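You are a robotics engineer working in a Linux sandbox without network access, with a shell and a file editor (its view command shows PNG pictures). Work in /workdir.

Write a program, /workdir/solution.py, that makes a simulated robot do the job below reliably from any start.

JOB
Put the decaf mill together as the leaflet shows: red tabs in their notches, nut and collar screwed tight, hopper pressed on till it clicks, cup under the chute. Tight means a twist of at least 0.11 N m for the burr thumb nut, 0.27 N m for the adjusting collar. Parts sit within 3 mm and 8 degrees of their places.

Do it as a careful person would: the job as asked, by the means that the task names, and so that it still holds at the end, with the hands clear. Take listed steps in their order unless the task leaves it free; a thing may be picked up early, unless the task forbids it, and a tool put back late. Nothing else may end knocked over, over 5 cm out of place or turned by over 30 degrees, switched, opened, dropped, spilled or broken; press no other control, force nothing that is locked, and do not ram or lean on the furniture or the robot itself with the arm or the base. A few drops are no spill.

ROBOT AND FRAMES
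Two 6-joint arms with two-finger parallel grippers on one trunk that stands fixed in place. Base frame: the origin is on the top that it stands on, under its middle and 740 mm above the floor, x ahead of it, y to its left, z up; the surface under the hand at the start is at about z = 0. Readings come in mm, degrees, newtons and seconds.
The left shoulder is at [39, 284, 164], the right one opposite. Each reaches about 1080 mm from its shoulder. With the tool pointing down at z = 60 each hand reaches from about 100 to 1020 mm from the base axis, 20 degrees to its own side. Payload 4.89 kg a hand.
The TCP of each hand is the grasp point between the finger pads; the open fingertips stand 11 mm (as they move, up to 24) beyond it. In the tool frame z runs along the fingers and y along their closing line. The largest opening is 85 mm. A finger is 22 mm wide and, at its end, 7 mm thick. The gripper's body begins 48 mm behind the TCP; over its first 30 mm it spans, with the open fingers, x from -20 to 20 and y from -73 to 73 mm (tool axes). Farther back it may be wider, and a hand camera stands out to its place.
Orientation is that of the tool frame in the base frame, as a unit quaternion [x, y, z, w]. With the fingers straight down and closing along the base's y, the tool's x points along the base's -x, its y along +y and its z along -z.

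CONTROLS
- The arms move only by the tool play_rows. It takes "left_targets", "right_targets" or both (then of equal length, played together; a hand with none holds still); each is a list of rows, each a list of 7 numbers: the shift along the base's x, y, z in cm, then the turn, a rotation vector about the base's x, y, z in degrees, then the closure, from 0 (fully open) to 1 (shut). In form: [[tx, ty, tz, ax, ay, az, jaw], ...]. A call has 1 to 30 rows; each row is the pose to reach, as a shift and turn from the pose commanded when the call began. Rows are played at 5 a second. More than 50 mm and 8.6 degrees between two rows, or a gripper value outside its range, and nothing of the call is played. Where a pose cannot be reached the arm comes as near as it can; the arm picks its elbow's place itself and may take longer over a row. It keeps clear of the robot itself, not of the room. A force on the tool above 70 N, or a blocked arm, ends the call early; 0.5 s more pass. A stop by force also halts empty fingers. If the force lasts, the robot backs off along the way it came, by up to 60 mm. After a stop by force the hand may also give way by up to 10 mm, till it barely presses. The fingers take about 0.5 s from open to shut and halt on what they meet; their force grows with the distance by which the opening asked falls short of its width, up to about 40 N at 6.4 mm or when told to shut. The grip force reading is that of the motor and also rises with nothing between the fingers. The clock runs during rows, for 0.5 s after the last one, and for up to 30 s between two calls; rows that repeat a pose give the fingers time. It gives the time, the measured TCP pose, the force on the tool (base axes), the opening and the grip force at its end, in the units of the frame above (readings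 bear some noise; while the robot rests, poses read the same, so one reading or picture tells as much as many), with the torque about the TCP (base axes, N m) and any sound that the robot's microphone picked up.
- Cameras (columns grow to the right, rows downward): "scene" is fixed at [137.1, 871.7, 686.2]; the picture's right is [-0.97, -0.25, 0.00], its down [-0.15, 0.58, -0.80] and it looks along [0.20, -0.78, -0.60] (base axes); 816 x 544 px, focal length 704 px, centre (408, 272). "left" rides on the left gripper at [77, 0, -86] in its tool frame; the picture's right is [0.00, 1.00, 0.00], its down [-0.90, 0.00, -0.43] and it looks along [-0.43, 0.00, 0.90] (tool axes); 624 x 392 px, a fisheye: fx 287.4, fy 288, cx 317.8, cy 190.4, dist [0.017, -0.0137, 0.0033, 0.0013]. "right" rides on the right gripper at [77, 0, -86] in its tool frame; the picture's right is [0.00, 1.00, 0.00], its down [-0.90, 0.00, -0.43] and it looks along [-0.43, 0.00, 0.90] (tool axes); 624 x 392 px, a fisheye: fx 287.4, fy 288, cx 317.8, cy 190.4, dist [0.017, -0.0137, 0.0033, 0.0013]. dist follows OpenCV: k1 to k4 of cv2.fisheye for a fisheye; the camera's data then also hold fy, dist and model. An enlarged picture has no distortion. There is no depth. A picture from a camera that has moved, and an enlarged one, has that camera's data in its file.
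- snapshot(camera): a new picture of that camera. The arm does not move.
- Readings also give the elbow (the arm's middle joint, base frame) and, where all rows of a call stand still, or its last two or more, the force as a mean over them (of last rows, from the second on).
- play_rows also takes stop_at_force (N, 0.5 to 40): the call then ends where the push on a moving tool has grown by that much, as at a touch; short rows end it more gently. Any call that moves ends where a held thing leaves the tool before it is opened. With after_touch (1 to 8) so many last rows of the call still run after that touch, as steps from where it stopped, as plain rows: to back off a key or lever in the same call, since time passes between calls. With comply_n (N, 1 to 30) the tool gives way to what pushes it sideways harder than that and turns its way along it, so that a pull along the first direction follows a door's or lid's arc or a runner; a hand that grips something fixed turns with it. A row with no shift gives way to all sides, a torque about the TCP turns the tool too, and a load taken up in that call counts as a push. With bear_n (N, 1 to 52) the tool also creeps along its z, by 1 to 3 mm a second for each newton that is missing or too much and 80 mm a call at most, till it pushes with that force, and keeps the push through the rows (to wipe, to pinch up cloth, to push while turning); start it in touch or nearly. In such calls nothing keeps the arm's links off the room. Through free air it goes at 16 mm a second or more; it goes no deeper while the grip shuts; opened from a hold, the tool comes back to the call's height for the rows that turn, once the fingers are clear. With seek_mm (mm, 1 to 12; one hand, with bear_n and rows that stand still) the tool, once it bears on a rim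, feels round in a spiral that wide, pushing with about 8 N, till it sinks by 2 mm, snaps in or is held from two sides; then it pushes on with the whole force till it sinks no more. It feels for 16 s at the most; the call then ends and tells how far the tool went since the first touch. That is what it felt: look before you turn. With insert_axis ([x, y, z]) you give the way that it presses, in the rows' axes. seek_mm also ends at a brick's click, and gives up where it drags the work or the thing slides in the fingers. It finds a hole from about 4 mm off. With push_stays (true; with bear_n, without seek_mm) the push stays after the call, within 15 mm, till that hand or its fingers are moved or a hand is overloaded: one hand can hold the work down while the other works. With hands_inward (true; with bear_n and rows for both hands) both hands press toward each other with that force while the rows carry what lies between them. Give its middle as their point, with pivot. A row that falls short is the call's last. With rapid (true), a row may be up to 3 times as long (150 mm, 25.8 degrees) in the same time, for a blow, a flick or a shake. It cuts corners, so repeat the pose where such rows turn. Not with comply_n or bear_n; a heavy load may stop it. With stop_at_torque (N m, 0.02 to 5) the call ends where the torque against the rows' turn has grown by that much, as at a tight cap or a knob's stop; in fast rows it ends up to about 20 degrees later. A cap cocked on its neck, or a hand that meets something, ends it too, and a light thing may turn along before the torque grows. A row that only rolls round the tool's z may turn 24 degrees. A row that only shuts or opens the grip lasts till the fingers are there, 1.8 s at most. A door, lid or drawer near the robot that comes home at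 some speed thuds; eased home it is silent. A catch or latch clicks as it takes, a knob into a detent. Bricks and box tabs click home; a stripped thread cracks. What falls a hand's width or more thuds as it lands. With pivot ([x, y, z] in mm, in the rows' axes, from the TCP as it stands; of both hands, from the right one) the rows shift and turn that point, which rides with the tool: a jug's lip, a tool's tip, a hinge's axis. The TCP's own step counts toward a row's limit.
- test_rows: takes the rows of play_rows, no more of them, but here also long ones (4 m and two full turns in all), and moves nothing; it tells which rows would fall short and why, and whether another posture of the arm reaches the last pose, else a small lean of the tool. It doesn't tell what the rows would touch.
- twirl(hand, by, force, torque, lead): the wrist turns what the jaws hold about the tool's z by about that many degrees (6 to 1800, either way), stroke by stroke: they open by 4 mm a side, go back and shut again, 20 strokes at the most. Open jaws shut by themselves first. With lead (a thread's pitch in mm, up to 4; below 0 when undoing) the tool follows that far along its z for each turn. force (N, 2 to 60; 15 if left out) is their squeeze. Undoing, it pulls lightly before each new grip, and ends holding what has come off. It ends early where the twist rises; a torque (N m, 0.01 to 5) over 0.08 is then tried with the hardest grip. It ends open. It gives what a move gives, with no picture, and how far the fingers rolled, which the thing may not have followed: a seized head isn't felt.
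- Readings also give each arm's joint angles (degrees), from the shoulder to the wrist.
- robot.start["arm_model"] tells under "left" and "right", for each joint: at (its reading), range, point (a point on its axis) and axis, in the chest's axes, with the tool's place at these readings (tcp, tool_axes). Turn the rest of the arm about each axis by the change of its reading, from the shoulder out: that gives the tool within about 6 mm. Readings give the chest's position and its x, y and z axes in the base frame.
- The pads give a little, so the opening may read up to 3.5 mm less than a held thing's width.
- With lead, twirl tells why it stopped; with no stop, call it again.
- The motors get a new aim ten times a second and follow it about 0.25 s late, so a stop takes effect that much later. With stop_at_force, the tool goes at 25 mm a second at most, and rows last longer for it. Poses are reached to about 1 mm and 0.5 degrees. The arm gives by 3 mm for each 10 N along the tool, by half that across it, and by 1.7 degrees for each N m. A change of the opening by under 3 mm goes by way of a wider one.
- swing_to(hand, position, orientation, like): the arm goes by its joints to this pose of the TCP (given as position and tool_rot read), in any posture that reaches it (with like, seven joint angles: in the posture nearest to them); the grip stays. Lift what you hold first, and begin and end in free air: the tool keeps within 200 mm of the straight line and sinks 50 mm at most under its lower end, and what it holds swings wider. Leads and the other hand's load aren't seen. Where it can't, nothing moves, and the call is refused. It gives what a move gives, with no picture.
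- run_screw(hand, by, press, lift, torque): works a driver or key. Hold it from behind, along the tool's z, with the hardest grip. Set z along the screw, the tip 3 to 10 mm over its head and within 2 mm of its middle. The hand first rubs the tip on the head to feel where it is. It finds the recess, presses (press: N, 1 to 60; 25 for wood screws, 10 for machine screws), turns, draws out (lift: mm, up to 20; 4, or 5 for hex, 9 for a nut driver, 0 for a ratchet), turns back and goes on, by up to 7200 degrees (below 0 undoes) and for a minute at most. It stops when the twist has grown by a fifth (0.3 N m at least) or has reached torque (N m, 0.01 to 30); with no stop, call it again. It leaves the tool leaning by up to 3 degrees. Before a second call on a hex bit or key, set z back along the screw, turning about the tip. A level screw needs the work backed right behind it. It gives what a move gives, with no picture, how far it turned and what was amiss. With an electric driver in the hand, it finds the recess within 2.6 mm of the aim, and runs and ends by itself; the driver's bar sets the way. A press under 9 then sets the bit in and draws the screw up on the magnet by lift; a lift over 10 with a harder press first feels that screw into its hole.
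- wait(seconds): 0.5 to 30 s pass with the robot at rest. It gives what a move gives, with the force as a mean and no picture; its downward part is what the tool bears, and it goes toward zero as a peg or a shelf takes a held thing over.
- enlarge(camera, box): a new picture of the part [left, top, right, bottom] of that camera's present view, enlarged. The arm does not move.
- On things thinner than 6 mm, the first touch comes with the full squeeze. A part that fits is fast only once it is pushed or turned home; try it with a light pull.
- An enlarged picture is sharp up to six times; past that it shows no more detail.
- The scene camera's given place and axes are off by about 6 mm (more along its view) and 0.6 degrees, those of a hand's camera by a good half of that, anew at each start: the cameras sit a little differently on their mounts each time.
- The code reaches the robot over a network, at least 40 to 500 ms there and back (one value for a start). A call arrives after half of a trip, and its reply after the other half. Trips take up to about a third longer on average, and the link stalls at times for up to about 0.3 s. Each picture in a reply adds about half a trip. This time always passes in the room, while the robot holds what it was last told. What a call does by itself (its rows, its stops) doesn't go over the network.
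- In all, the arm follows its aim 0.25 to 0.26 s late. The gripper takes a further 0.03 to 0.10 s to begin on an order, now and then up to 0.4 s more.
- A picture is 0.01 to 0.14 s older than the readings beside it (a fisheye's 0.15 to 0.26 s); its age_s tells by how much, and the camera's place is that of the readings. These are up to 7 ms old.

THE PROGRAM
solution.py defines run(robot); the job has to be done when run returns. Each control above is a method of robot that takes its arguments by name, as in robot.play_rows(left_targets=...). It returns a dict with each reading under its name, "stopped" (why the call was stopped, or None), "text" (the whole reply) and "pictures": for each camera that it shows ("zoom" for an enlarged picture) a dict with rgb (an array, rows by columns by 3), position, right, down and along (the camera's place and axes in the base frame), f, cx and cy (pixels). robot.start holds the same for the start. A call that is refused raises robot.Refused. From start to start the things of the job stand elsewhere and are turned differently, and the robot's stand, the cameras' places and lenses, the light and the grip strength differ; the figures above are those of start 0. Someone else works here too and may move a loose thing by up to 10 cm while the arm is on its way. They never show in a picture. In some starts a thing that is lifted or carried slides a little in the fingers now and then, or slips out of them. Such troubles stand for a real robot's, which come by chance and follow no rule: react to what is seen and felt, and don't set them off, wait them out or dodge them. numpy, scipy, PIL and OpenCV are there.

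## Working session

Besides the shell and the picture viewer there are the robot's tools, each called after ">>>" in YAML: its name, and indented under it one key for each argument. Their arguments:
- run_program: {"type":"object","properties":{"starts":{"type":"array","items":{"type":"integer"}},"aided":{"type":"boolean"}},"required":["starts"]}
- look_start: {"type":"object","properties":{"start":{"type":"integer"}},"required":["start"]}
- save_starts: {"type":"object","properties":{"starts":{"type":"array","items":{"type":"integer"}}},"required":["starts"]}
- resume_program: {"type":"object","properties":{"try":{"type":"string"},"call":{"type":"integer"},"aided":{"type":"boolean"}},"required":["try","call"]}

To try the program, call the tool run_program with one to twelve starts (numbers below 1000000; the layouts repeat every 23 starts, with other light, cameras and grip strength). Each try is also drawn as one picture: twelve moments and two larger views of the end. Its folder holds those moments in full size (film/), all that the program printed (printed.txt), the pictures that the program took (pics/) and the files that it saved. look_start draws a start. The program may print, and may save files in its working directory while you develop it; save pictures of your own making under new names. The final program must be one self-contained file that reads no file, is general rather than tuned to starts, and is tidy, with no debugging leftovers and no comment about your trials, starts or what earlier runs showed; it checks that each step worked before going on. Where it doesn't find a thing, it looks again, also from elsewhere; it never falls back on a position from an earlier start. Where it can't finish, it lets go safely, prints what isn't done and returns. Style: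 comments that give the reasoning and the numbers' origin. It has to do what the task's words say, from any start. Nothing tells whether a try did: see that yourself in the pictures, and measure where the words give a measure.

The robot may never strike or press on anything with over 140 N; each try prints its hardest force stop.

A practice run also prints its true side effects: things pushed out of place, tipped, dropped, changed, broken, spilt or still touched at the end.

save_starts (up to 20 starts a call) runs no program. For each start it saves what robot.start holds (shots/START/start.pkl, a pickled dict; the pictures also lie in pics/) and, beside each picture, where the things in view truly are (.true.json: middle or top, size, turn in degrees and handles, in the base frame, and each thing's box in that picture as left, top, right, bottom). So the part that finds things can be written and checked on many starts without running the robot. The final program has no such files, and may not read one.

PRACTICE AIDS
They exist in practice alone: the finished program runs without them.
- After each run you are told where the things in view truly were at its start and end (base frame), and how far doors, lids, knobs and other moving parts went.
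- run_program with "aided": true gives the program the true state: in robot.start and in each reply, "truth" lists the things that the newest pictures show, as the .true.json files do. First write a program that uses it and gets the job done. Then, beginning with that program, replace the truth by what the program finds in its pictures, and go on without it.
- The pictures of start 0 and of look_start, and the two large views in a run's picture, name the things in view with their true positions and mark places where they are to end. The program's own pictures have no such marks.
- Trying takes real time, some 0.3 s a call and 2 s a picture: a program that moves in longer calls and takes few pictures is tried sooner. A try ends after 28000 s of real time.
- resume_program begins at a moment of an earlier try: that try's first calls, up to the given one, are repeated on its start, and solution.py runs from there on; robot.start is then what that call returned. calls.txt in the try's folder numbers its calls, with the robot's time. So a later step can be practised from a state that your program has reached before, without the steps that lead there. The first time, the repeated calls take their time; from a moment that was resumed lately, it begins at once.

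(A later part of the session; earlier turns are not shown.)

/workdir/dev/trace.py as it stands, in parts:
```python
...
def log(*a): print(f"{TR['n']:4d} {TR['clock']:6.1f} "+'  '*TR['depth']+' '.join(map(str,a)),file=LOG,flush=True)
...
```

>>> run_program:
  starts: [92,93,98,99,100,102,104,107,109,111,114]
  aided: true

```text
start 92: the program ran to its end; ended at 2754 s after 1010 calls; force stops 0; side effects: none; picture: runs/031_start92/film.png
truly, at the start (base frame, mm): decaf mill middle [324.0, 3.0, 84.0], turned -92.0 degrees; grounds sweeper middle [179.0, 43.0, 7.0], turned 26.0 degrees; cone burr middle [475.0, -1.0, 9.0], turned 179.0 degrees; ring burr middle [262.0, 344.0, 23.0], turned -69.0 degrees; hopper seal middle [222.0, -146.0, 13.0], turned 176.0 degrees; small hopper lid middle [538.0, -98.0, 14.0], turned -64.0 degrees; grounds cup middle [359.0, -170.0, 36.0], turned 172.0 degrees; burr thumb nut middle [346.0, 317.0, 15.0], turned -89.0 degrees; adjusting collar middle [410.0, 335.0, 15.0], turned -180.0 degrees; small hopper middle [480.0, -249.0, 41.0], turned -48.0 degrees; mill leaflet middle [612.0, 332.0, 133.0], turned -91.0 degrees; mill parts board middle [340.0, 220.0, 4.0], turned -90.0 degrees; mill fittings board middle [338.0, -177.0, 4.0], turned -89.0 degrees
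truly, at the end (base frame, mm): decaf mill middle [324.0, 4.0, 84.0], turned -92.0 degrees; grounds sweeper middle [358.0, 3.0, 132.0], turned 40.0 degrees; cone burr middle [358.0, 3.0, 148.0], turned -78.0 degrees; ring burr middle [358.0, 2.0, 149.0], turned -92.0 degrees; hopper seal middle [359.0, 2.0, 151.0], turned -171.0 degrees; small hopper lid middle [538.0, -98.0, 14.0], turned -64.0 degrees; grounds cup middle [359.0, -171.0, 36.0], turned 172.0 degrees; burr thumb nut middle [358.0, 3.0, 164.0], turned -134.0 degrees; adjusting collar middle [358.0, 3.0, 138.0], turned 59.0 degrees; small hopper middle [316.0, -115.0, 44.0], turned 116.0 degrees; mill fittings board middle [338.0, -177.0, 4.0], turned -89.0 degrees; mill parts board middle [340.0, 220.0, 4.0], turned -90.0 degrees; mill leaflet middle [612.0, 332.0, 133.0], turned -91.0 degrees
grounds sweeper: in place
cone burr: it slipped out of the fingers
cone burr: in place
burr thumb nut: in place
ring burr: in place
adjusting collar: dropped on purpose
adjusting collar: in place
hopper seal: in place
small hopper: dropped on purpose
small hopper: no hand can get at it
small hopper: no hand can get at it
small hopper: the small hopper is nowhere to be seen
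small hopper: no hand can get at it
small hopper: no hand can get at it
small hopper: the small hopper is nowhere to be seen
small hopper: no hand can get at it
small hopper: no hand can get at it
small hopper: no hand can get at it
small hopper: no clear path for the right arm
small hopper: no clear path for the right arm
small hopper: no clear path for the right arm
small hopper: no clear path for the right arm
Not done: small hopper, small hopper lid, grounds cup

start 93: the program ran to its end; ended at 1753 s after 760 calls; force stops 0; side effects: none; picture: runs/031_start93/film.png
truly, at the start (base frame, mm): decaf mill middle [269.0, -50.0, 84.0], turned -93.0 degrees; grounds sweeper middle [151.0, 279.0, 7.0], turned -114.0 degrees; cone burr middle [370.0, 165.0, 17.0], turned 51.0 degrees; ring burr middle [379.0, 350.0, 18.0], turned -88.0 degrees; hopper seal middle [271.0, 64.0, 12.0], turned 142.0 degrees; small hopper lid middle [191.0, -288.0, 18.0], turned -65.0 degrees; grounds cup middle [178.0, -180.0, 28.0], turned -23.0 degrees; burr thumb nut middle [431.0, -66.0, 7.0], turned -26.0 degrees; adjusting collar middle [144.0, 123.0, 9.0], turned 47.0 degrees; small hopper middle [436.0, -327.0, 44.0], turned -74.0 degrees; mill leaflet middle [603.0, 210.0, 133.0], turned -87.0 degrees; mill fittings board middle [349.0, -252.0, 4.0], turned -94.0 degrees
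truly, at the end (base frame, mm): decaf mill middle [269.0, -50.0, 84.0], turned -93.0 degrees; cone burr middle [303.0, -53.0, 148.0], turned -168.0 degrees; ring burr middle [303.0, -52.0, 149.0], turned 87.0 degrees; hopper seal middle [302.0, -52.0, 151.0], turned 138.0 degrees; small hopper lid middle [303.0, -52.0, 235.0], turned -37.0 degrees; grounds cup middle [222.0, -49.0, 42.0], turned -11.0 degrees; burr thumb nut middle [303.0, -52.0, 164.0], turned 31.0 degrees; adjusting collar middle [303.0, -52.0, 138.0], turned 59.0 degrees; small hopper middle [303.0, -52.0, 192.0], turned -32.0 degrees; mill fittings board middle [349.0, -252.0, 4.0], turned -94.0 degrees; mill leaflet middle [603.0, 210.0, 133.0], turned -87.0 degrees; mill parts board middle [340.0, 170.0, 4.0], turned -90.0 degrees
grounds sweeper: in place
cone burr: the cone burr is not where it was
cone burr: dropped on purpose
cone burr: in place
burr thumb nut: dropped on purpose
burr thumb nut: in place
ring burr: in place
adjusting collar: dropped on purpose
adjusting collar: in place
hopper seal: in place
small hopper: in place
small hopper lid: in place
grounds cup: it slipped out of the fingers
grounds cup: in place
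The mill is put together.

start 98: the program ran to its end; ended at 4001 s after 1404 calls; force stops 0; side effects: none; picture: runs/031_start98/film.png
truly, at the start (base frame, mm): decaf mill middle [207.0, 10.0, 84.0], turned -100.0 degrees; grounds sweeper middle [59.0, 275.0, 7.0], turned 22.0 degrees; cone burr middle [352.0, 241.0, 17.0], turned -143.0 degrees; ring burr middle [129.0, 130.0, 26.0], turned 90.0 degrees; hopper seal middle [380.0, -91.0, 9.0], turned -115.0 degrees; small hopper lid middle [105.0, -252.0, 20.0], turned -79.0 degrees; grounds cup middle [217.0, -137.0, 36.0], turned 144.0 degrees; burr thumb nut middle [211.0, 300.0, 15.0], turned 26.0 degrees; adjusting collar middle [251.0, 231.0, 17.0], turned 6.0 degrees; small hopper middle [260.0, -258.0, 44.0], turned -170.0 degrees; mill leaflet middle [510.0, 256.0, 133.0], turned -89.0 degrees; mill fittings board middle [240.0, -200.0, 4.0], turned -90.0 degrees
truly, at the end (base frame, mm): decaf mill middle [207.0, 10.0, 84.0], turned -100.0 degrees; grounds sweeper middle [241.0, 3.0, 132.0], turned 115.0 degrees; cone burr middle [241.0, 3.0, 148.0], turned 177.0 degrees; ring burr middle [129.0, 130.0, 26.0], turned 90.0 degrees; hopper seal middle [380.0, -91.0, 9.0], turned -115.0 degrees; small hopper lid middle [105.0, -252.0, 20.0], turned -79.0 degrees; grounds cup middle [217.0, -137.0, 36.0], turned 144.0 degrees; burr thumb nut middle [291.0, 104.0, 7.0], turned 2.0 degrees; adjusting collar middle [251.0, 231.0, 17.0], turned 6.0 degrees; small hopper middle [260.0, -258.0, 44.0], turned -170.0 degrees; mill leaflet middle [510.0, 256.0, 133.0], turned -89.0 degrees; mill parts board middle [240.0, 220.0, 4.0], turned -90.0 degrees; mill fittings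 board middle [240.0, -200.0, 4.0], turned -90.0 degrees
grounds sweeper: dropped on purpose
grounds sweeper: in place
cone burr: in place
burr thumb nut: dropped on purpose
burr thumb nut: it slipped out of the fingers
burr thumb nut: the burr thumb nut is nowhere to be seen
burr thumb nut: no hand can get at it
burr thumb nut: the burr thumb nut is nowhere to be seen
burr thumb nut: no hand can get at it
burr thumb nut: the burr thumb nut is nowhere to be seen
burr thumb nut: it slipped out of the fingers
burr thumb nut: it slipped out of the fingers
burr thumb nut: it slipped out of the fingers
Not done: burr thumb nut, ring burr, adjusting collar, hopper seal, small hopper, small hopper lid, grounds cup

start 99: the program ran to its end; ended at 1487 s after 503 calls; force stops 0; side effects: none; picture: runs/031_start99/film.png
truly, at the start (base frame, mm): decaf mill middle [340.0, 10.0, 84.0], turned -90.0 degrees; grounds sweeper middle [268.0, 100.0, 15.0], turned 93.0 degrees; cone burr middle [142.0, 222.0, 9.0], turned 155.0 degrees; ring burr middle [346.0, 144.0, 26.0], turned -169.0 degrees; hopper seal middle [196.0, -280.0, 9.0], turned 6.0 degrees; small hopper lid middle [296.0, -299.0, 22.0], turned 76.0 degrees; grounds cup middle [497.0, -35.0, 28.0], turned 38.0 degrees; burr thumb nut middle [143.0, 288.0, 7.0], turned -167.0 degrees; adjusting collar middle [242.0, 378.0, 9.0], turned 92.0 degrees; small hopper middle [450.0, -239.0, 44.0], turned 38.0 degrees; mill leaflet middle [612.0, 345.0, 133.0], turned -90.0 degrees; mill parts board middle [339.0, 204.0, 4.0], turned -90.0 degrees; mill fittings board middle [340.0, -200.0, 4.0], turned -90.0 degrees
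truly, at the end (base frame, mm): decaf mill middle [340.0, 10.0, 84.0], turned -90.0 degrees; grounds sweeper middle [374.0, 10.0, 132.0], turned 93.0 degrees; cone burr middle [374.0, 10.0, 148.0], turned 134.0 degrees; ring burr middle [374.0, 10.0, 149.0], turned 90.0 degrees; hopper seal middle [-53.0, 56.0, 28.0], turned 6.0 degrees; small hopper lid middle [296.0, -299.0, 22.0], turned 76.0 degrees; grounds cup middle [497.0, -35.0, 28.0], turned 38.0 degrees; burr thumb nut middle [374.0, 10.0, 164.0], turned 150.0 degrees; adjusting collar middle [374.0, 10.0, 138.0], turned 54.0 degrees; small hopper middle [450.0, -239.0, 44.0], turned 38.0 degrees; mill leaflet middle [612.0, 345.0, 133.0], turned -90.0 degrees; mill parts board middle [339.0, 204.0, 4.0], turned -90.0 degrees
grounds sweeper: in place
cone burr: in place
burr thumb nut: in place
ring burr: in place
adjusting collar: in place
hopper seal: dropped on purpose
hopper seal: the left hand was held up on its way (out of reach)
hopper seal: the left hand was held up on its way (out of reach)
hopper seal: the right hand was held up on its way (out of reach)
hopper seal: no clear path for the right arm
hopper seal: no clear path for the right arm
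hopper seal: no clear path for the right arm
hopper seal: no clear path for the right arm
hopper seal: no clear path for the right arm
hopper seal: no clear path for the right arm
hopper seal: no clear path for the right arm
hopper seal: no clear path for the right arm
hopper seal: no clear path for the right arm
hopper seal: no clear path for the right arm
Not done: hopper seal, small hopper, small hopper lid, grounds cup

start 100: the program ran to its end; ended at 1763 s after 741 calls; force stops 0; side effects: decaf hopper was dropped, not set down; decaf ring was dropped, not set down; decaf cone was dropped, not set down; picture: runs/031_start100/film.png
truly, at the start (base frame, mm): decaf mill middle [240.0, 10.0, 84.0], turned -90.0 degrees; grounds sweeper middle [76.0, 90.0, 7.0], turned 41.0 degrees; cone burr middle [42.0, 172.0, 9.0], turned 25.0 degrees; ring burr middle [93.0, 270.0, 22.0], turned 7.0 degrees; hopper seal middle [123.0, -103.0, 13.0], turned 90.0 degrees; small hopper lid middle [128.0, -245.0, 22.0], turned 32.0 degrees; grounds cup middle [257.0, -166.0, 36.0], turned 153.0 degrees; burr thumb nut middle [179.0, 145.0, 15.0], turned -14.0 degrees; adjusting collar middle [309.0, 162.0, 17.0], turned -49.0 degrees; small hopper middle [388.0, -251.0, 40.0], turned -149.0 degrees; mill leaflet middle [510.0, 338.0, 133.0], turned -88.0 degrees; mill parts board middle [240.0, 220.0, 4.0], turned -90.0 degrees
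truly, at the end (base frame, mm): decaf mill middle [240.0, 10.0, 84.0], turned -90.0 degrees; hopper seal middle [274.0, 9.0, 151.0], turned 164.0 degrees; small hopper lid middle [273.0, 9.0, 235.0], turned 62.0 degrees; grounds cup middle [191.0, 9.0, 42.0], turned 105.0 degrees; burr thumb nut middle [274.0, 10.0, 164.0], turned -104.0 degrees; adjusting collar middle [274.0, 10.0, 138.0], turned -78.0 degrees; small hopper middle [274.0, 10.0, 192.0], turned 165.0 degrees; mill leaflet middle [510.0, 338.0, 133.0], turned -88.0 degrees; mill parts board middle [240.0, 220.0, 4.0], turned -90.0 degrees; mill fittings board middle [231.0, -193.0, 4.0], turned -86.0 degrees
grounds sweeper: in place
cone burr: dropped on purpose
cone burr: in place
burr thumb nut: the burr thumb nut is not where it was
burr thumb nut: in place
ring burr: dropped on purpose
ring burr: in place
adjusting collar: in place
hopper seal: it slipped out of the fingers
hopper seal: in place
small hopper: it slipped out of the fingers
small hopper: dropped on purpose
small hopper: in place
small hopper lid: in place
grounds cup: in place
The mill is put together.

start 102: the program ran to its end; ended at 3450 s after 1422 calls; force stops 0; side effects: none; picture: runs/031_start102/film.png
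truly, at the start (base frame, mm): decaf mill middle [340.0, -22.0, 84.0], turned -87.0 degrees; grounds sweeper middle [198.0, -36.0, 7.0], turned -90.0 degrees; cone burr middle [394.0, 286.0, 14.0], turned 139.0 degrees; ring burr middle [225.0, 326.0, 18.0], turned -111.0 degrees; hopper seal middle [411.0, -305.0, 13.0], turned 95.0 degrees; small hopper lid middle [219.0, -389.0, 18.0], turned 76.0 degrees; grounds cup middle [486.0, -167.0, 32.0], turned 45.0 degrees; burr thumb nut middle [185.0, -168.0, 7.0], turned 116.0 degrees; adjusting collar middle [116.0, 160.0, 9.0], turned 61.0 degrees; small hopper middle [374.0, -202.0, 44.0], turned -58.0 degrees; mill leaflet middle [612.0, 272.0, 133.0], turned -92.0 degrees; mill parts board middle [340.0, 170.0, 4.0], turned -90.0 degrees; mill fittings board middle [340.0, -250.0, 4.0], turned -90.0 degrees
truly, at the end (base frame, mm): decaf mill middle [340.0, -22.0, 84.0], turned -87.0 degrees; grounds sweeper middle [374.0, -21.0, 132.0], turned -102.0 degrees; cone burr middle [374.0, -21.0, 148.0], turned 21.0 degrees; ring burr middle [374.0, -21.0, 149.0], turned -86.0 degrees; hopper seal middle [373.0, -20.0, 151.0], turned 143.0 degrees; small hopper lid middle [374.0, -21.0, 235.0], turned 95.0 degrees; grounds cup middle [292.0, -25.0, 42.0], turned -178.0 degrees; burr thumb nut middle [374.0, -20.0, 164.0], turned 127.0 degrees; adjusting collar middle [374.0, -20.0, 138.0], turned 52.0 degrees; small hopper middle [374.0, -20.0, 192.0], turned 118.0 degrees; mill fittings board middle [341.0, -251.0, 4.0], turned -91.0 degrees; mill leaflet middle [612.0, 272.0, 133.0], turned -92.0 degrees; mill parts board middle [340.0, 170.0, 4.0], turned -90.0 degrees
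grounds sweeper: in place
cone burr: in place
burr thumb nut: it slipped out of the fingers
burr thumb nut: dropped on purpose
burr thumb nut: in place
ring burr: the ring burr is not where it was
ring burr: dropped on purpose
ring burr: the ring burr is not where it was
ring burr: in place
adjusting collar: in place
hopper seal: in place
small hopper: dropped on purpose
small hopper: it slipped out of the fingers
small hopper: in place
small hopper lid: in place
grounds cup: it slipped out of the fingers
grounds cup: the arm cannot get down to it
grounds cup: the arm cannot get down to it
grounds cup: the grounds cup is nowhere to be seen
grounds cup: the arm cannot get down to it
grounds cup: it slipped out of the fingers
grounds cup: the grounds cup is not where it was
grounds cup: in place
The mill is put together.

start 104: the program ran to its end; ended at 2402 s after 1038 calls; force stops 0; side effects: none; picture: runs/031_start104/film.png
truly, at the start (base frame, mm): decaf mill middle [274.0, -3.0, 84.0], turned 97.0 degrees; grounds sweeper middle [149.0, 299.0, 15.0], turned 141.0 degrees; cone burr middle [252.0, 199.0, 17.0], turned -77.0 degrees; ring burr middle [12.0, 208.0, 18.0], turned 78.0 degrees; hopper seal middle [138.0, -125.0, 13.0], turned -87.0 degrees; small hopper lid middle [121.0, -255.0, 20.0], turned 42.0 degrees; grounds cup middle [292.0, -171.0, 36.0], turned -109.0 degrees; burr thumb nut middle [102.0, 53.0, 7.0], turned 66.0 degrees; adjusting collar middle [247.0, 315.0, 17.0], turned -75.0 degrees; small hopper middle [328.0, -314.0, 41.0], turned 155.0 degrees; mill leaflet middle [518.0, 268.0, 133.0], turned -90.0 degrees
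truly, at the end (base frame, mm): decaf mill middle [274.0, -2.0, 84.0], turned 97.0 degrees; grounds sweeper middle [241.0, -7.0, 132.0], turned -156.0 degrees; cone burr middle [241.0, -7.0, 148.0], turned -115.0 degrees; ring burr middle [241.0, -7.0, 149.0], turned 98.0 degrees; hopper seal middle [241.0, -7.0, 151.0], turned -79.0 degrees; small hopper lid middle [241.0, -7.0, 235.0], turned 65.0 degrees; grounds cup middle [324.0, 5.0, 42.0], turned 60.0 degrees; burr thumb nut middle [241.0, -7.0, 164.0], turned 22.0 degrees; adjusting collar middle [241.0, -7.0, 138.0], turned -93.0 degrees; small hopper middle [241.0, -7.0, 192.0], turned -139.0 degrees; mill leaflet middle [518.0, 268.0, 133.0], turned -90.0 degrees; mill parts board middle [240.0, 220.0, 4.0], turned -90.0 degrees; mill fittings board middle [250.0, -197.0, 4.0], turned -87.0 degrees
grounds sweeper: the grounds sweeper is not where it was
grounds sweeper: dropped on purpose
grounds sweeper: the grounds sweeper is not where it was
grounds sweeper: the grounds sweeper is not where it was
grounds sweeper: the left hand was held up on its way (out of reach)
grounds sweeper: the grounds sweeper is not where it was
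grounds sweeper: it slipped out of the fingers
grounds sweeper: in place
cone burr: in place
burr thumb nut: dropped on purpose
burr thumb nut: in place
ring burr: in place
adjusting collar: in place
hopper seal: in place
small hopper: in place
small hopper lid: in place
grounds cup: it slipped out of the fingers
grounds cup: in place
The mill is put together.

start 107: the program ran to its end; ended at 1598 s after 678 calls; force stops 0; side effects: none; picture: runs/031_start107/film.png
truly, at the start (base frame, mm): decaf mill middle [289.0, 46.0, 84.0], turned -90.0 degrees; grounds sweeper middle [312.0, 159.0, 13.0], turned 19.0 degrees; cone burr middle [387.0, 355.0, 17.0], turned 46.0 degrees; ring burr middle [49.0, 282.0, 18.0], turned 90.0 degrees; hopper seal middle [89.0, -84.0, 5.0], turned -118.0 degrees; small hopper lid middle [322.0, -95.0, 22.0], turned -10.0 degrees; grounds cup middle [439.0, -91.0, 32.0], turned 176.0 degrees; burr thumb nut middle [464.0, 49.0, 7.0], turned -49.0 degrees; adjusting collar middle [101.0, 148.0, 9.0], turned 76.0 degrees; small hopper middle [313.0, -216.0, 44.0], turned -174.0 degrees; mill leaflet middle [551.0, 325.0, 133.0], turned -91.0 degrees; mill parts board middle [290.0, 270.0, 4.0], turned -90.0 degrees; mill fittings board middle [293.0, -150.0, 4.0], turned -90.0 degrees
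truly, at the end (base frame, mm): decaf mill middle [289.0, 47.0, 84.0], turned -92.0 degrees; grounds sweeper middle [322.0, 46.0, 132.0], turned 32.0 degrees; cone burr middle [323.0, 45.0, 148.0], turned -95.0 degrees; hopper seal middle [322.0, 45.0, 151.0], turned -150.0 degrees; small hopper lid middle [323.0, 46.0, 235.0], turned -1.0 degrees; grounds cup middle [241.0, 49.0, 42.0], turned -90.0 degrees; burr thumb nut middle [322.0, 46.0, 164.0], turned -61.0 degrees; adjusting collar middle [322.0, 46.0, 138.0], turned 75.0 degrees; small hopper middle [322.0, 46.0, 192.0], turned -123.0 degrees; mill leaflet middle [551.0, 325.0, 133.0], turned -91.0 degrees; mill parts board middle [290.0, 270.0, 4.0], turned -90.0 degrees; mill fittings board middle [293.0, -150.0, 4.0], turned -90.0 degrees
grounds sweeper: in place
cone burr: dropped on purpose
cone burr: in place
burr thumb nut: in place
ring burr: in place
adjusting collar: in place
hopper seal: in place
small hopper: dropped on purpose
small hopper: in place
small hopper lid: in place
grounds cup: dropped on purpose
grounds cup: in place
The mill is put together.

start 109: the program ran to its end; ended at 2064 s after 896 calls; force stops 0; side effects: none; picture: runs/031_start109/film.png
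truly, at the start (base frame, mm): decaf mill middle [286.0, 1.0, 84.0], turned -100.0 degrees; grounds sweeper middle [95.0, -44.0, 7.0], turned 24.0 degrees; cone burr middle [266.0, 338.0, 13.0], turned -149.0 degrees; ring burr middle [107.0, 155.0, 24.0], turned 114.0 degrees; hopper seal middle [103.0, -154.0, 10.0], turned 24.0 degrees; small hopper lid middle [168.0, -253.0, 22.0], turned -176.0 degrees; grounds cup middle [186.0, -357.0, 28.0], turned -153.0 degrees; burr thumb nut middle [307.0, 206.0, 15.0], turned -86.0 degrees; adjusting collar middle [173.0, 295.0, 17.0], turned 83.0 degrees; small hopper middle [366.0, -297.0, 42.0], turned -149.0 degrees; mill leaflet middle [512.0, 297.0, 133.0], turned -88.0 degrees; mill fittings board middle [243.0, -207.0, 4.0], turned -89.0 degrees
truly, at the end (base frame, mm): decaf mill middle [286.0, 2.0, 84.0], turned -100.0 degrees; cone burr middle [320.0, -5.0, 148.0], turned -87.0 degrees; hopper seal middle [320.0, -5.0, 151.0], turned 14.0 degrees; small hopper lid middle [320.0, -4.0, 235.0], turned -142.0 degrees; grounds cup middle [239.0, 10.0, 42.0], turned 33.0 degrees; burr thumb nut middle [320.0, -4.0, 164.0], turned 89.0 degrees; adjusting collar middle [320.0, -4.0, 138.0], turned -10.0 degrees; small hopper middle [320.0, -4.0, 192.0], turned -41.0 degrees; mill leaflet middle [512.0, 297.0, 133.0], turned -88.0 degrees; mill parts board middle [240.0, 220.0, 4.0], turned -90.0 degrees; mill fittings board middle [243.0, -207.0, 4.0], turned -89.0 degrees
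grounds sweeper: in place
cone burr: dropped on purpose
cone burr: in place
burr thumb nut: dropped on purpose
burr thumb nut: in place
ring burr: it slipped out of the fingers
ring burr: dropped on purpose
ring burr: in place
adjusting collar: it slipped out of the fingers
adjusting collar: in place
hopper seal: in place
small hopper: it slipped out of the fingers
small hopper: it slipped out of the fingers
small hopper: in place
small hopper lid: in place
grounds cup: in place
The mill is put together.

start 111: the program ran to its end; ended at 1654 s after 665 calls; force stops 0; side effects: none; picture: runs/031_start111/film.png
truly, at the start (base frame, mm): decaf mill middle [300.0, 48.0, 84.0], turned 93.0 degrees; grounds sweeper middle [197.0, 306.0, 15.0], turned 92.0 degrees; cone burr middle [136.0, 288.0, 17.0], turned 162.0 degrees; ring burr middle [342.0, 283.0, 26.0], turned 51.0 degrees; hopper seal middle [263.0, -167.0, 13.0], turned 86.0 degrees; small hopper lid middle [125.0, -22.0, 18.0], turned 104.0 degrees; grounds cup middle [122.0, -206.0, 36.0], turned 118.0 degrees; adjusting collar middle [84.0, 104.0, 9.0], turned -54.0 degrees; small hopper middle [338.0, -329.0, 36.0], turned -172.0 degrees; mill leaflet middle [507.0, 375.0, 133.0], turned -93.0 degrees; mill parts board middle [240.0, 270.0, 4.0], turned -90.0 degrees; mill fittings board middle [240.0, -150.0, 4.0], turned -90.0 degrees
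truly, at the end (base frame, mm): decaf mill middle [300.0, 48.0, 84.0], turned 94.0 degrees; grounds sweeper middle [266.0, 46.0, 132.0], turned -151.0 degrees; cone burr middle [265.0, 46.0, 148.0], turned -169.0 degrees; ring burr middle [266.0, 46.0, 149.0], turned -86.0 degrees; hopper seal middle [266.0, 46.0, 151.0], turned 105.0 degrees; small hopper lid middle [266.0, 45.0, 235.0], turned 3.0 degrees; grounds cup middle [348.0, 52.0, 42.0], turned -151.0 degrees; adjusting collar middle [266.0, 46.0, 138.0], turned -52.0 degrees; small hopper middle [266.0, 46.0, 192.0], turned -109.0 degrees; mill leaflet middle [507.0, 375.0, 133.0], turned -93.0 degrees; mill parts board middle [240.0, 270.0, 4.0], turned -90.0 degrees; mill fittings board middle [240.0, -150.0, 4.0], turned -90.0 degrees
grounds sweeper: dropped on purpose
grounds sweeper: in place
cone burr: dropped on purpose
cone burr: in place
burr thumb nut: in place
ring burr: in place
adjusting collar: in place
hopper seal: in place
small hopper: in place
small hopper lid: in place
grounds cup: dropped on purpose
grounds cup: the grounds cup is not where it was
grounds cup: in place
The mill is put together.

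start 114: the program ran to its end; ended at 1550 s after 662 calls; force stops 0; side effects: none; picture: runs/031_start114/film.png
truly, at the start (base frame, mm): decaf mill middle [345.0, 47.0, 84.0], turned -89.0 degrees; grounds sweeper middle [409.0, 339.0, 15.0], turned 98.0 degrees; cone burr middle [394.0, 155.0, 14.0], turned -114.0 degrees; ring burr middle [228.0, 335.0, 26.0], turned -131.0 degrees; hopper seal middle [433.0, -253.0, 13.0], turned 111.0 degrees; small hopper lid middle [317.0, -241.0, 22.0], turned -113.0 degrees; grounds cup middle [361.0, -98.0, 36.0], turned -15.0 degrees; burr thumb nut middle [438.0, 233.0, 15.0], turned 75.0 degrees; adjusting collar middle [239.0, 435.0, 9.0], turned -75.0 degrees; small hopper middle [178.0, 2.0, 36.0], turned 89.0 degrees; mill leaflet middle [596.0, 329.0, 133.0], turned -93.0 degrees; mill parts board middle [340.0, 270.0, 4.0], turned -90.0 degrees; mill fittings board middle [340.0, -150.0, 4.0], turned -90.0 degrees
truly, at the end (base frame, mm): decaf mill middle [345.0, 47.0, 84.0], turned -89.0 degrees; grounds sweeper middle [379.0, 47.0, 132.0], turned 133.0 degrees; cone burr middle [379.0, 47.0, 148.0], turned -104.0 degrees; ring burr middle [379.0, 47.0, 149.0], turned -89.0 degrees; hopper seal middle [379.0, 47.0, 151.0], turned 157.0 degrees; small hopper lid middle [378.0, 47.0, 235.0], turned -79.0 degrees; grounds cup middle [297.0, 46.0, 42.0], turned 37.0 degrees; burr thumb nut middle [379.0, 47.0, 164.0], turned 49.0 degrees; adjusting collar middle [379.0, 47.0, 138.0], turned -120.0 degrees; small hopper middle [379.0, 47.0, 192.0], turned 121.0 degrees; mill leaflet middle [596.0, 329.0, 133.0], turned -93.0 degrees; mill parts board middle [340.0, 270.0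, 4.0], turned -90.0 degrees; mill fittings board middle [340.0, -150.0, 4.0], turned -90.0 degrees
grounds sweeper: dropped on purpose
grounds sweeper: in place
cone burr: it slipped out of the fingers
cone burr: in place
burr thumb nut: in place
ring burr: dropped on purpose
ring burr: in place
adjusting collar: in place
hopper seal: in place
small hopper: in place
small hopper lid: in place
grounds cup: it slipped out of the fingers
grounds cup: in place
The mill is put together.
```

```bash
cd /workdir; ls runs/031_start92 | head -30; cat > dev/ev.sh <<'E'
#!/bin/bash
# events of a traced run between two calls
awk -v a=${2:-0} -v b=${3:-99999} '$1+0>=a && $1+0<=b' /workdir/runs/$1/log.txt | grep -E "#####|= (left|right) local|Trouble|> set_down|> survey|MOVED|= (sweeper|cone|nut|ring|collar|seal|hopper|lid|cup) foot|> find_on_mill|= mill.*chances" | sed -E 's/ +/ /g; s/array//g; s/= mill.*chances/chances/; s/\[[0-9.]+s\]//; s/sup( [0-9.]+)* ([0-9.]+)/sup \2/' | awk '{k=$0; sub(/^ *[0-9]+ [0-9.]+ /,"",k); if(k!=p) print; p=k}' | cut -c1-${4:-150}
E
chmod +x dev/ev.sh; n=$(grep "DROP hopper" runs/031_start92/log.txt | awk '{print $1}'); dev/ev.sh 031_start92 $n | awk 'NR<=14'; echo ...; dev/ev.sh 031_start92 $n | tail -24
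```

```text
calls.txt
cp_collar283.pkl
cp_collar312.pkl
cp_cone103.pkl
cp_cone128.pkl
cp_hopper1003.pkl
cp_hopper426.pkl
cp_hopper457.pkl
cp_hopper492.pkl
cp_hopper516.pkl
cp_hopper663.pkl
cp_hopper687.pkl
cp_hopper711.pkl
cp_hopper846.pkl
cp_hopper870.pkl
cp_hopper894.pkl
cp_hopper985.pkl
cp_hopper991.pkl
cp_hopper997.pkl
cp_nut200.pkl
cp_ring242.pkl
cp_seal387.pkl
film
film.png
keep.pkl
log.txt
pics
printed.txt
solution.py
 447 1053.0 ##### DROP hopper mill [-22.2 53.8 210.6]
 450 1056.3 > set_down
 457 1071.5 > survey hopper True
 474 1091.7 chances [([341.6, -92.1, 32.6]), ([387.1, 40.6, 10.5])]
 484 1148.5 !! Trouble the small hopper is not where it was
 490 1169.6 = hopper foot [342.6 -94. 31.7] tilt 70.1 err [-0.2 0.5 -0.1] truetilt 70 age 0 sup 0.27 
 490 1169.6 ##### lies hopper ([316.0, -115.0, 44.0], 70) seen tilt 70
 490 1169.6 !! Trouble no hand can get at it
 492 1179.3 > survey hopper True
 508 1196.2 chances [([341.6, -92.1, 32.6]), ([385.7, 33.9, 14.8])]
 514 1235.8 = hopper foot [342.7 -93.9 32.1] tilt 70.1 err [-0. 0.5 0.3] truetilt 70 age 0 sup 0.26 
 514 1235.8 ##### lies hopper ([316.0, -115.0, 44.0], 70) seen tilt 70
 514 1235.8 !! Trouble no hand can get at it
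 516 1243.8 > survey hopper True
...
 892 2333.7 !! Trouble no hand can get at it
 894 2342.2 > survey hopper True
 910 2356.8 chances [([ 300.9, -112.6, 4.5]), ([383.7, 33.9, 14.8])]
 916 2396.4 = hopper foot [342.7 -94.2 31.8] tilt 70.1 err [0. 0.3 0. ] truetilt 70 age 0 sup 0.27 
 922 2410.0 = hopper foot [342.5 -93.8 31.8] tilt 70.1 err [-0.2 0.6 -0. ] truetilt 70 age 0 sup 0.30 
 928 2427.3 !! Trouble the small hopper is not where it was
 928 2427.3 > find_on_mill hopper
 935 2444.5 = hopper foot [357.7 6. 157.9] tilt 13.7 err [ 48.8 125.6 148.7] truetilt 70 age 0 sup 0.11 
 945 2477.1 !! Trouble the small hopper is not where it was
 945 2477.1 > survey hopper True
 961 2504.7 chances [([339.6, -90.1, 32.6]), ([391.1, 46.6, 18.5]), ([ 40. , -305.9, 20.9])]
 967 2544.6 = hopper foot [342.8 -94. 31.7] tilt 70.2 err [ 0.1 0.5 -0.1] truetilt 70 age 0 sup 0.21 
 977 2576.9 !! Trouble the small hopper is not where it was
 983 2598.0 = hopper foot [ -40.6 -294.2 95.8] tilt 128.9 err [-328.7 -179.2 29.3] truetilt 70 age 0 sup 0.40 
 983 2598.0 ##### lies hopper ([316.0, -115.0, 44.0], 70) seen tilt 129
 983 2598.0 !! Trouble no hand can get at it
 985 2610.9 > survey hopper True
 989 2616.3 !! Trouble no clear path for the right arm
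 991 2648.8 > survey hopper True
 995 2650.9 !! Trouble no clear path for the right arm
 997 2683.4 > survey hopper True
1001 2685.5 !! Trouble no clear path for the right arm
1003 2718.0 > survey hopper True
1007 2720.1 !! Trouble no clear path for the right arm
```

```bash
cd /workdir; n=$(grep "DROP nut" runs/031_start98/log.txt | awk '{print $1}'); dev/ev.sh 031_start98 $n 99999 135 | grep -v "> survey\|> find_on\|not where" | head -70
```

```text
 223 497.1 ##### DROP nut tilt 54 at [ 443.4 -162.7 0. ]
 226 501.6 > set_down
 248 538.3 chances [([ 506.6, -162.6, 4.7])]
 260 593.9 = nut foot [ 503.9 -159.3 13.8] tilt 178.4 err [ 0.1 -0.2 -0.5] truetilt 180 age 0 sup 0.47 
 260 593.9 ##### lies nut ([504.0, -159.0, 7.0], 180) seen tilt 178
 260 593.9 = right local [ -6.4 6.5 -13.2] lean 154 merit -0.3 
 266 608.7 = nut foot [ 503.8 -159.2 13.9] tilt 177.4 err [ 0.1 -0.3 -0.4] truetilt 180 age 0 sup 0.51 
 266 608.7 = right local [ -6.1 6.1 -13.4] lean 156 merit 4.8 
 272 627.0 = nut foot [ 503.9 -159.3 13.7] tilt 178.6 err [ 0.1 -0.3 -0.6] truetilt 180 age 0 sup 0.56 
 278 636.2 > set_down
 284 656.0 ##### lies nut ([333.0, -177.0, 17.0], 89) seen tilt 90
 284 656.0 = left local [ 13.4 -15. 10.9] lean 75 merit -5.1 
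 291 671.3 = nut foot [ 337.8 -182.1 17. ] tilt 87.9 err [-0. 0.4 0.2] truetilt 89 age 0 sup 0.49 
 291 671.3 = left local [ 13.2 -14.9 11.6] lean 73 merit 1.0 
 297 688.7 = nut foot [ 337.8 -182. 16.7] tilt 87.6 err [-0.1 0.4 0. ] truetilt 89 age 0 sup 0.68 
 302 697.0 > set_down
 303 707.0 !! Trouble it slipped out of the fingers
 323 730.8 chances [([ 284.4, -152.7, 11.2])]
 343 821.4 = nut foot [247.8 -0.8 137.1] tilt 146.9 err [-30.3 150.6 114. ] truetilt 89 age 0 sup 0.52 
 372 897.9 chances [([ 284.4, -150.7, 11.2])]
 392 986.3 = nut foot [241.1 -23.2 137.5] tilt 98.0 err [-40. 136. 119.5] truetilt 89 age 0 sup 0.26 
 423 1062.5 chances [([ 282.6, -151.1, 9.6])]
 442 1145.8 = nut foot [264.6 23.1 132. ] tilt 100.6 err [-23.4 171.1 113.7] truetilt 89 age 0 sup 0.32 
 448 1164.2 !! Trouble the burr thumb nut is nowhere to be seen
 457 1182.7 = nut foot [264.9 23.1 131.2] tilt 100.9 err [-23.1 171.2 112.8] truetilt 89 age 0 sup 0.32 
 479 1227.5 chances [([ 284.4, -152.7, 11.2])]
 499 1314.4 = nut foot [238.9 -22.9 139.3] tilt 100.5 err [-41.9 136.2 121. ] truetilt 89 age 0 sup 0.30 
 528 1393.7 chances [([ 282.4, -154.5, 11.2])]
 548 1480.4 = nut foot [241.3 -23.2 137.3] tilt 97.6 err [-39.4 136. 119.3] truetilt 89 age 0 sup 0.27 
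 579 1558.0 chances [([ 282.6, -151.1, 9.6])]
 598 1644.4 = nut foot [254. 18.1 134.4] tilt 77.5 err [-23. 175.2 119. ] truetilt 89 age 0 sup 0.45 
 604 1665.5 = nut foot [255.3 16.7 139.9] tilt 96.9 err [-31.4 163.1 122. ] truetilt 89 age 0 sup 0.39 
 604 1665.5 ##### lies nut ([282.0, -152.0, 17.0], 89) seen tilt 97
 604 1665.5 = left local [13.6 15.3 8.2] lean 82 merit -46.8 
 610 1683.7 = nut foot [248.7 -1.2 137.5] tilt 136.7 err [-29.2 147.8 115.2] truetilt 89 age 0 sup 0.52 
 610 1683.7 !! Trouble no hand can get at it
 629 1720.3 chances [([ 284.4, -152.7, 11.2]), ([176.6, 26.6, 10.7])]
 665 1855.0 = nut foot [219.6 -17.3 133.2] tilt 117.6 err [-57.8 139.2 112.8] truetilt 89 age 0 sup 0.27 
 694 1919.3 chances [([ 282., -152., 8.])]
 714 2003.9 = nut foot [241.2 -23. 136.9] tilt 96.7 err [-39.5 136.1 119. ] truetilt 89 age 0 sup 0.26 
 745 2079.0 chances [([ 282., -150., 8.])]
 764 2162.8 = nut foot [187. 53.8 158.3] tilt 43.0 err [-92.4 201.6 146.6] truetilt 89 age 0 sup 0.26 
 776 2204.5 !! Trouble the burr thumb nut is nowhere to be seen
 785 2223.4 = nut foot [203.6 48.1 126.4] tilt 54.5 err [-84.3 201.1 113.6] truetilt 89 age 0 sup 0.23 
 811 2287.1 chances [([ 284.4, -152.7, 11.2])]
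 846 2396.8 chances [([ 283.3, -150. , 9.6])]
 866 2483.8 = nut foot [260.7 26.5 134.3] tilt 94.7 err [-25.8 172.7 116.7] truetilt 89 age 0 sup 0.31 
 873 2501.8 = nut foot [244.3 20.8 135.4] tilt 114.9 err [-39. 166.3 115.3] truetilt 89 age 0 sup 0.40 
 873 2501.8 ##### lies nut ([282.0, -152.0, 17.0], 89) seen tilt 115
 873 2501.8 !! Trouble no hand can get at it
 892 2530.5 chances [([ 284.4, -152.7, 11.2])]
 919 2633.5 = nut foot [240.5 3.2 154.4] tilt 143.5 err [-40.6 151. 131.6] truetilt 89 age 0 sup 0.42 
 950 2710.6 chances [([ 282., -152., 8.])]
 970 2797.9 = nut foot [238.3 -23.2 136. ] tilt 100.6 err [-42.5 135.9 117.7] truetilt 89 age 0 sup 0.31 
 996 2852.6 chances [([ 282.6, -151.1, 9.6])]
1015 2934.0 = nut foot [265. 22.6 131.7] tilt 100.6 err [-23.1 170.8 113.3] truetilt 89 age 0 sup 0.32 
1027 2972.1 !! Trouble the burr thumb nut is nowhere to be seen
1036 2991.1 = nut foot [221.1 -18.7 133.4] tilt 118.0 err [-56.3 137.8 113. ] truetilt 89 age 0 sup 0.26 
1065 3065.2 chances [([ 284.4, -152.7, 11.2])]
1085 3155.5 = nut foot [258.1 12.1 134.4] tilt 77.5 err [-17.6 167.5 119. ] truetilt 89 age 0 sup 0.36 
1114 3227.1 chances [([ 283.6, -151.9, 11.2])]
1134 3315.6 = nut foot [247.7 -1.1 136.6] tilt 147.8 err [-30.5 150. 113.5] truetilt 89 age 0 sup 0.50 
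1165 3388.2 chances [([ 282. , -157.7, 4.7])]
1178 3455.0 = nut foot [ 275.3 -149.8 16.6] tilt 88.3 err [ 0.2 -0.2 -0.2] truetilt 89 age 0 sup 0.39 
1178 3455.0 ##### lies nut ([282.0, -152.0, 17.0], 89) seen tilt 88
1178 3455.0 = right local [-15.3 6.1 18.2] lean 52 merit -1.2 
1184 3469.3 = nut foot [ 275.4 -149.6 16.3] tilt 88.3 err [ 0.3 -0. -0.4] truetilt 89 age 0 sup 0.45 
1184 3469.3 = right local [-13. 5.2 20.9] lean 42 merit 4.0 
1190 3488.5 = nut foot [ 275.2 -150. 16.8] tilt 88.6 err [ 0.1 -0.4 -0. ] truetilt 89 age 0 sup 0.59 
1197 3498.4 > set_down
```

```bash
cd /workdir; awk '$1>=977 && $1<=990' runs/031_start92/log.txt | cut -c1-210 | grep -v zoom | head -30; echo; n=$(grep "DROP seal" runs/031_start99/log.txt | awk '{print $1}'); awk -v n=$n '$1>=n+20 && $1<=n+75' runs/031_start99/log.txt | grep -v "zoom\|make_way" | sed 's/  */ /g' | cut -c1-230 | tail -42
```

```text
 977 2576.9     !! Trouble the small hopper is not where it was
 977 2576.9   > examine right hopper
 977 2576.9     > make_way right
 978 2594.8     . play_ r 10  p [  92.2 -202.1  204.1] F [ 0.1  0.2 -0.1] gap 85.3  
 980 2595.8     > make_way right
 981 2597.0     . play_ r 2  p [  92.2 -201.2  204.8] F [-0.5 -0.3  0.8] gap 85.3  
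 983 2598.0     = hopper foot [ -40.6 -294.2   95.8] tilt 128.9 err [-328.7 -179.2   29.3] truetilt 70 age 0 sup 0.28 0.09 0.15 0.06 0.03 0.40 [10.4s]
 983 2598.0 ##### lies hopper ([316.0, -115.0, 44.0], 70) seen tilt 129
 983 2598.0 > take hopper
 983 2598.0   > choose_grasp hopper
 983 2598.0     !! Trouble no hand can get at it
 983 2598.0   !! Trouble no hand can get at it
 983 2598.0 > recover
 984 2610.1   . wait r 0 {'seconds': 1.0} p [  92.2 -201.2  204.8] F [ 0.1 -0.2 -0.4] gap 85.3  
 984 2610.1   > let_go
 985 2610.9     . play_ r 1  p [  92.2 -201.2  204.8] F [-0.5  0.2  0.6] gap 85.3  
 985 2610.9 ===== hopper985
 985 2610.9 > seek hopper True False
 985 2610.9   > survey hopper True
 985 2610.9     > make_way left
 986 2615.2     . play_ l 18  p [439.9 172.1 379.8] F [-0.7  1.  -0.2] gap 82.5  
 989 2616.3     > make_way right
 989 2616.3     > withdraw right
 989 2616.3       !! Trouble no clear path for the right arm
 989 2616.3     !! Trouble no clear path for the right arm
 989 2616.3   !! Trouble no clear path for the right arm
 989 2616.3 > recover
 990 2648.0   . wait r 0 {'seconds': 1.0} p [  92.2 -201.2  204.8] F [ 0.1 -0.3  0.7] gap 85.3  
 990 2648.0   > let_go

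 334 845.6 . play_ l 10 p [-29.1 97.8 125.2] F [ 0.3 0.8 -0.1] gap 84.9 
 336 846.7 = seal foot [-52.8 50.9 27.7] tilt 89.7 err [-0.2 -0.6 -0.3] truetilt 90 age 0 sup 0.71 0.63 0.63 0.71 0.63 0.64 [6.4s]
 336 846.7 > choose_grasp seal left
 336 846.7 = left local [ -1.5 -11.1 7.8] lean 75 merit -37.9 [4.6s]
 337 859.8 . play_ l 8 p [-59.4 73.9 165.9] F [ 0.6 -0.8 0.2] gap 84.9 
 338 860.9 . play_ l 1 p [-59.4 73.9 165.8] F [-0.3 0.6 -0.2] gap 66.9 
 338 860.9 > allows left
 339 860.9 . test every row is in reach
 339 860.9 = True [0.0s]
 340 864.4 . play_ l 4 {'stop_at_force': 6} p [-61.9 71.6 95.9] F [ 0.8 0.7 -0.4] gap 66.9 
 340 864.4 > confirm left seal
 342 865.5 = seal foot [-53.8 60.1 27.7] tilt 90.0 err [-0.3 -0.5 -0.3] truetilt 90 age 0 sup 0.65 0.64 [0.3s]
 343 867.6 . play_ l 30 p [-61.3 67.6 81.7] F [ 0.1 -0.4 0. ] gap 66.9 left hand out of reach, approached as far as the arm can: row 5 (row 5: the arm would meet the robot's body; short by 5.0 mm and 8.0 degrees)
 343 867.6 !! Trouble the left hand was held up on its way (out of reach)
 343 867.6 > recover
 344 869.3 . wait l 0 {'seconds': 1.0} p [-61.3 67.7 81.7] F [0.3 0.4 0.2] gap 66.9 
 344 869.3 > let_go
 345 870.3 . play_ l 1 p [-61.3 67.7 81.7] F [-0.4 0.2 -0.1] gap 75.0 
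 346 871.1 . play_ l 4 p [-61.5 68.7 81.8] F [0.1 0.2 0.2] gap 75.0 left hand out of reach, approached as far as the arm can: row 1 (row 1: the arm would meet the robot's body; short by 6.0 mm and 0.0 degrees)
 346 871.1 !! Trouble the left hand was held up on its way (out of reach)
 347 872.8 . wait l 0 {'seconds': 1.0} p [-61.5 68.7 81.7] F [-1.2 -0.9 0.3] gap 75.0 
 347 872.8 > let_go
 348 873.8 . play_ l 1 p [-61.5 68.7 82.2] F [-0.5 0.1 0.5] gap 82.8 
 349 874.6 . play_ l 4 p [-61.5 68.7 82.2] F [-0.8 0. -0.1] gap 82.8 left hand out of reach, approached as far as the arm can: row 1 (row 1: the arm would meet the robot's body; short by 6.0 mm and 0.0 degrees)
 349 874.6 !! Trouble the left hand was held up on its way (out of reach)
 350 876.2 . wait l 0 {'seconds': 1.0} p [-61.5 68.7 82.2] F [ 0.3 0.2 -0.3] gap 82.8 
 350 876.2 > let_go
 351 877.0 . play_ l 1 p [-61.5 68.7 82.2] F [1.3 0. 0.5] gap 82.8 
 352 877.9 . play_ l 4 p [-61.5 68.7 82.2] F [-0.3 1. 0.6] gap 82.8 left hand out of reach, approached as far as the arm can: row 1 (row 1: the arm would meet the robot's body; short by 6.0 mm and 0.0 degrees)
 352 877.9 !! Trouble the left hand was held up on its way (out of reach)
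 353 879.5 . wait l 0 {'seconds': 1.0} p [-61.5 68.7 82.2] F [0.3 0.2 0.8] gap 82.8 
 353 879.5 > let_go
 354 880.3 . play_ l 1 p [-61.5 68.7 82.2] F [0. 0.7 0.2] gap 82.8 
 355 881.1 . play_ l 4 p [-61.5 68.7 82.2] F [-0.1 0.7 1.1] gap 82.8 left hand out of reach, approached as far as the arm can: row 1 (row 1: the arm would meet the robot's body; short by 6.0 mm and 0.0 degrees)
 355 881.1 !! Trouble the left hand was held up on its way (out of reach)
 355 881.1 ===== seal355
 355 881.1 > seek seal True False
 355 881.1 > survey seal True
 356 882.3 . play_ l 3 p [-62.1 68.8 128.1] F [-0.3 0.3 0.1] gap 82.8 
 357 890.0 . play_ l 22 p [441.2 170.9 380.1] F [ 0.3 -0.7 0.2] gap 82.8 
 361 893.5 . play_ r 6 p [ 439.7 -170.2 380. ] F [ 0.1 0.2 -0.7] gap 85.1 
 365 897.0 . play_ r 6 p [ 299.6 -169.9 379.3] F [ 0.3 0.2 -0.2] gap 85.1 
```

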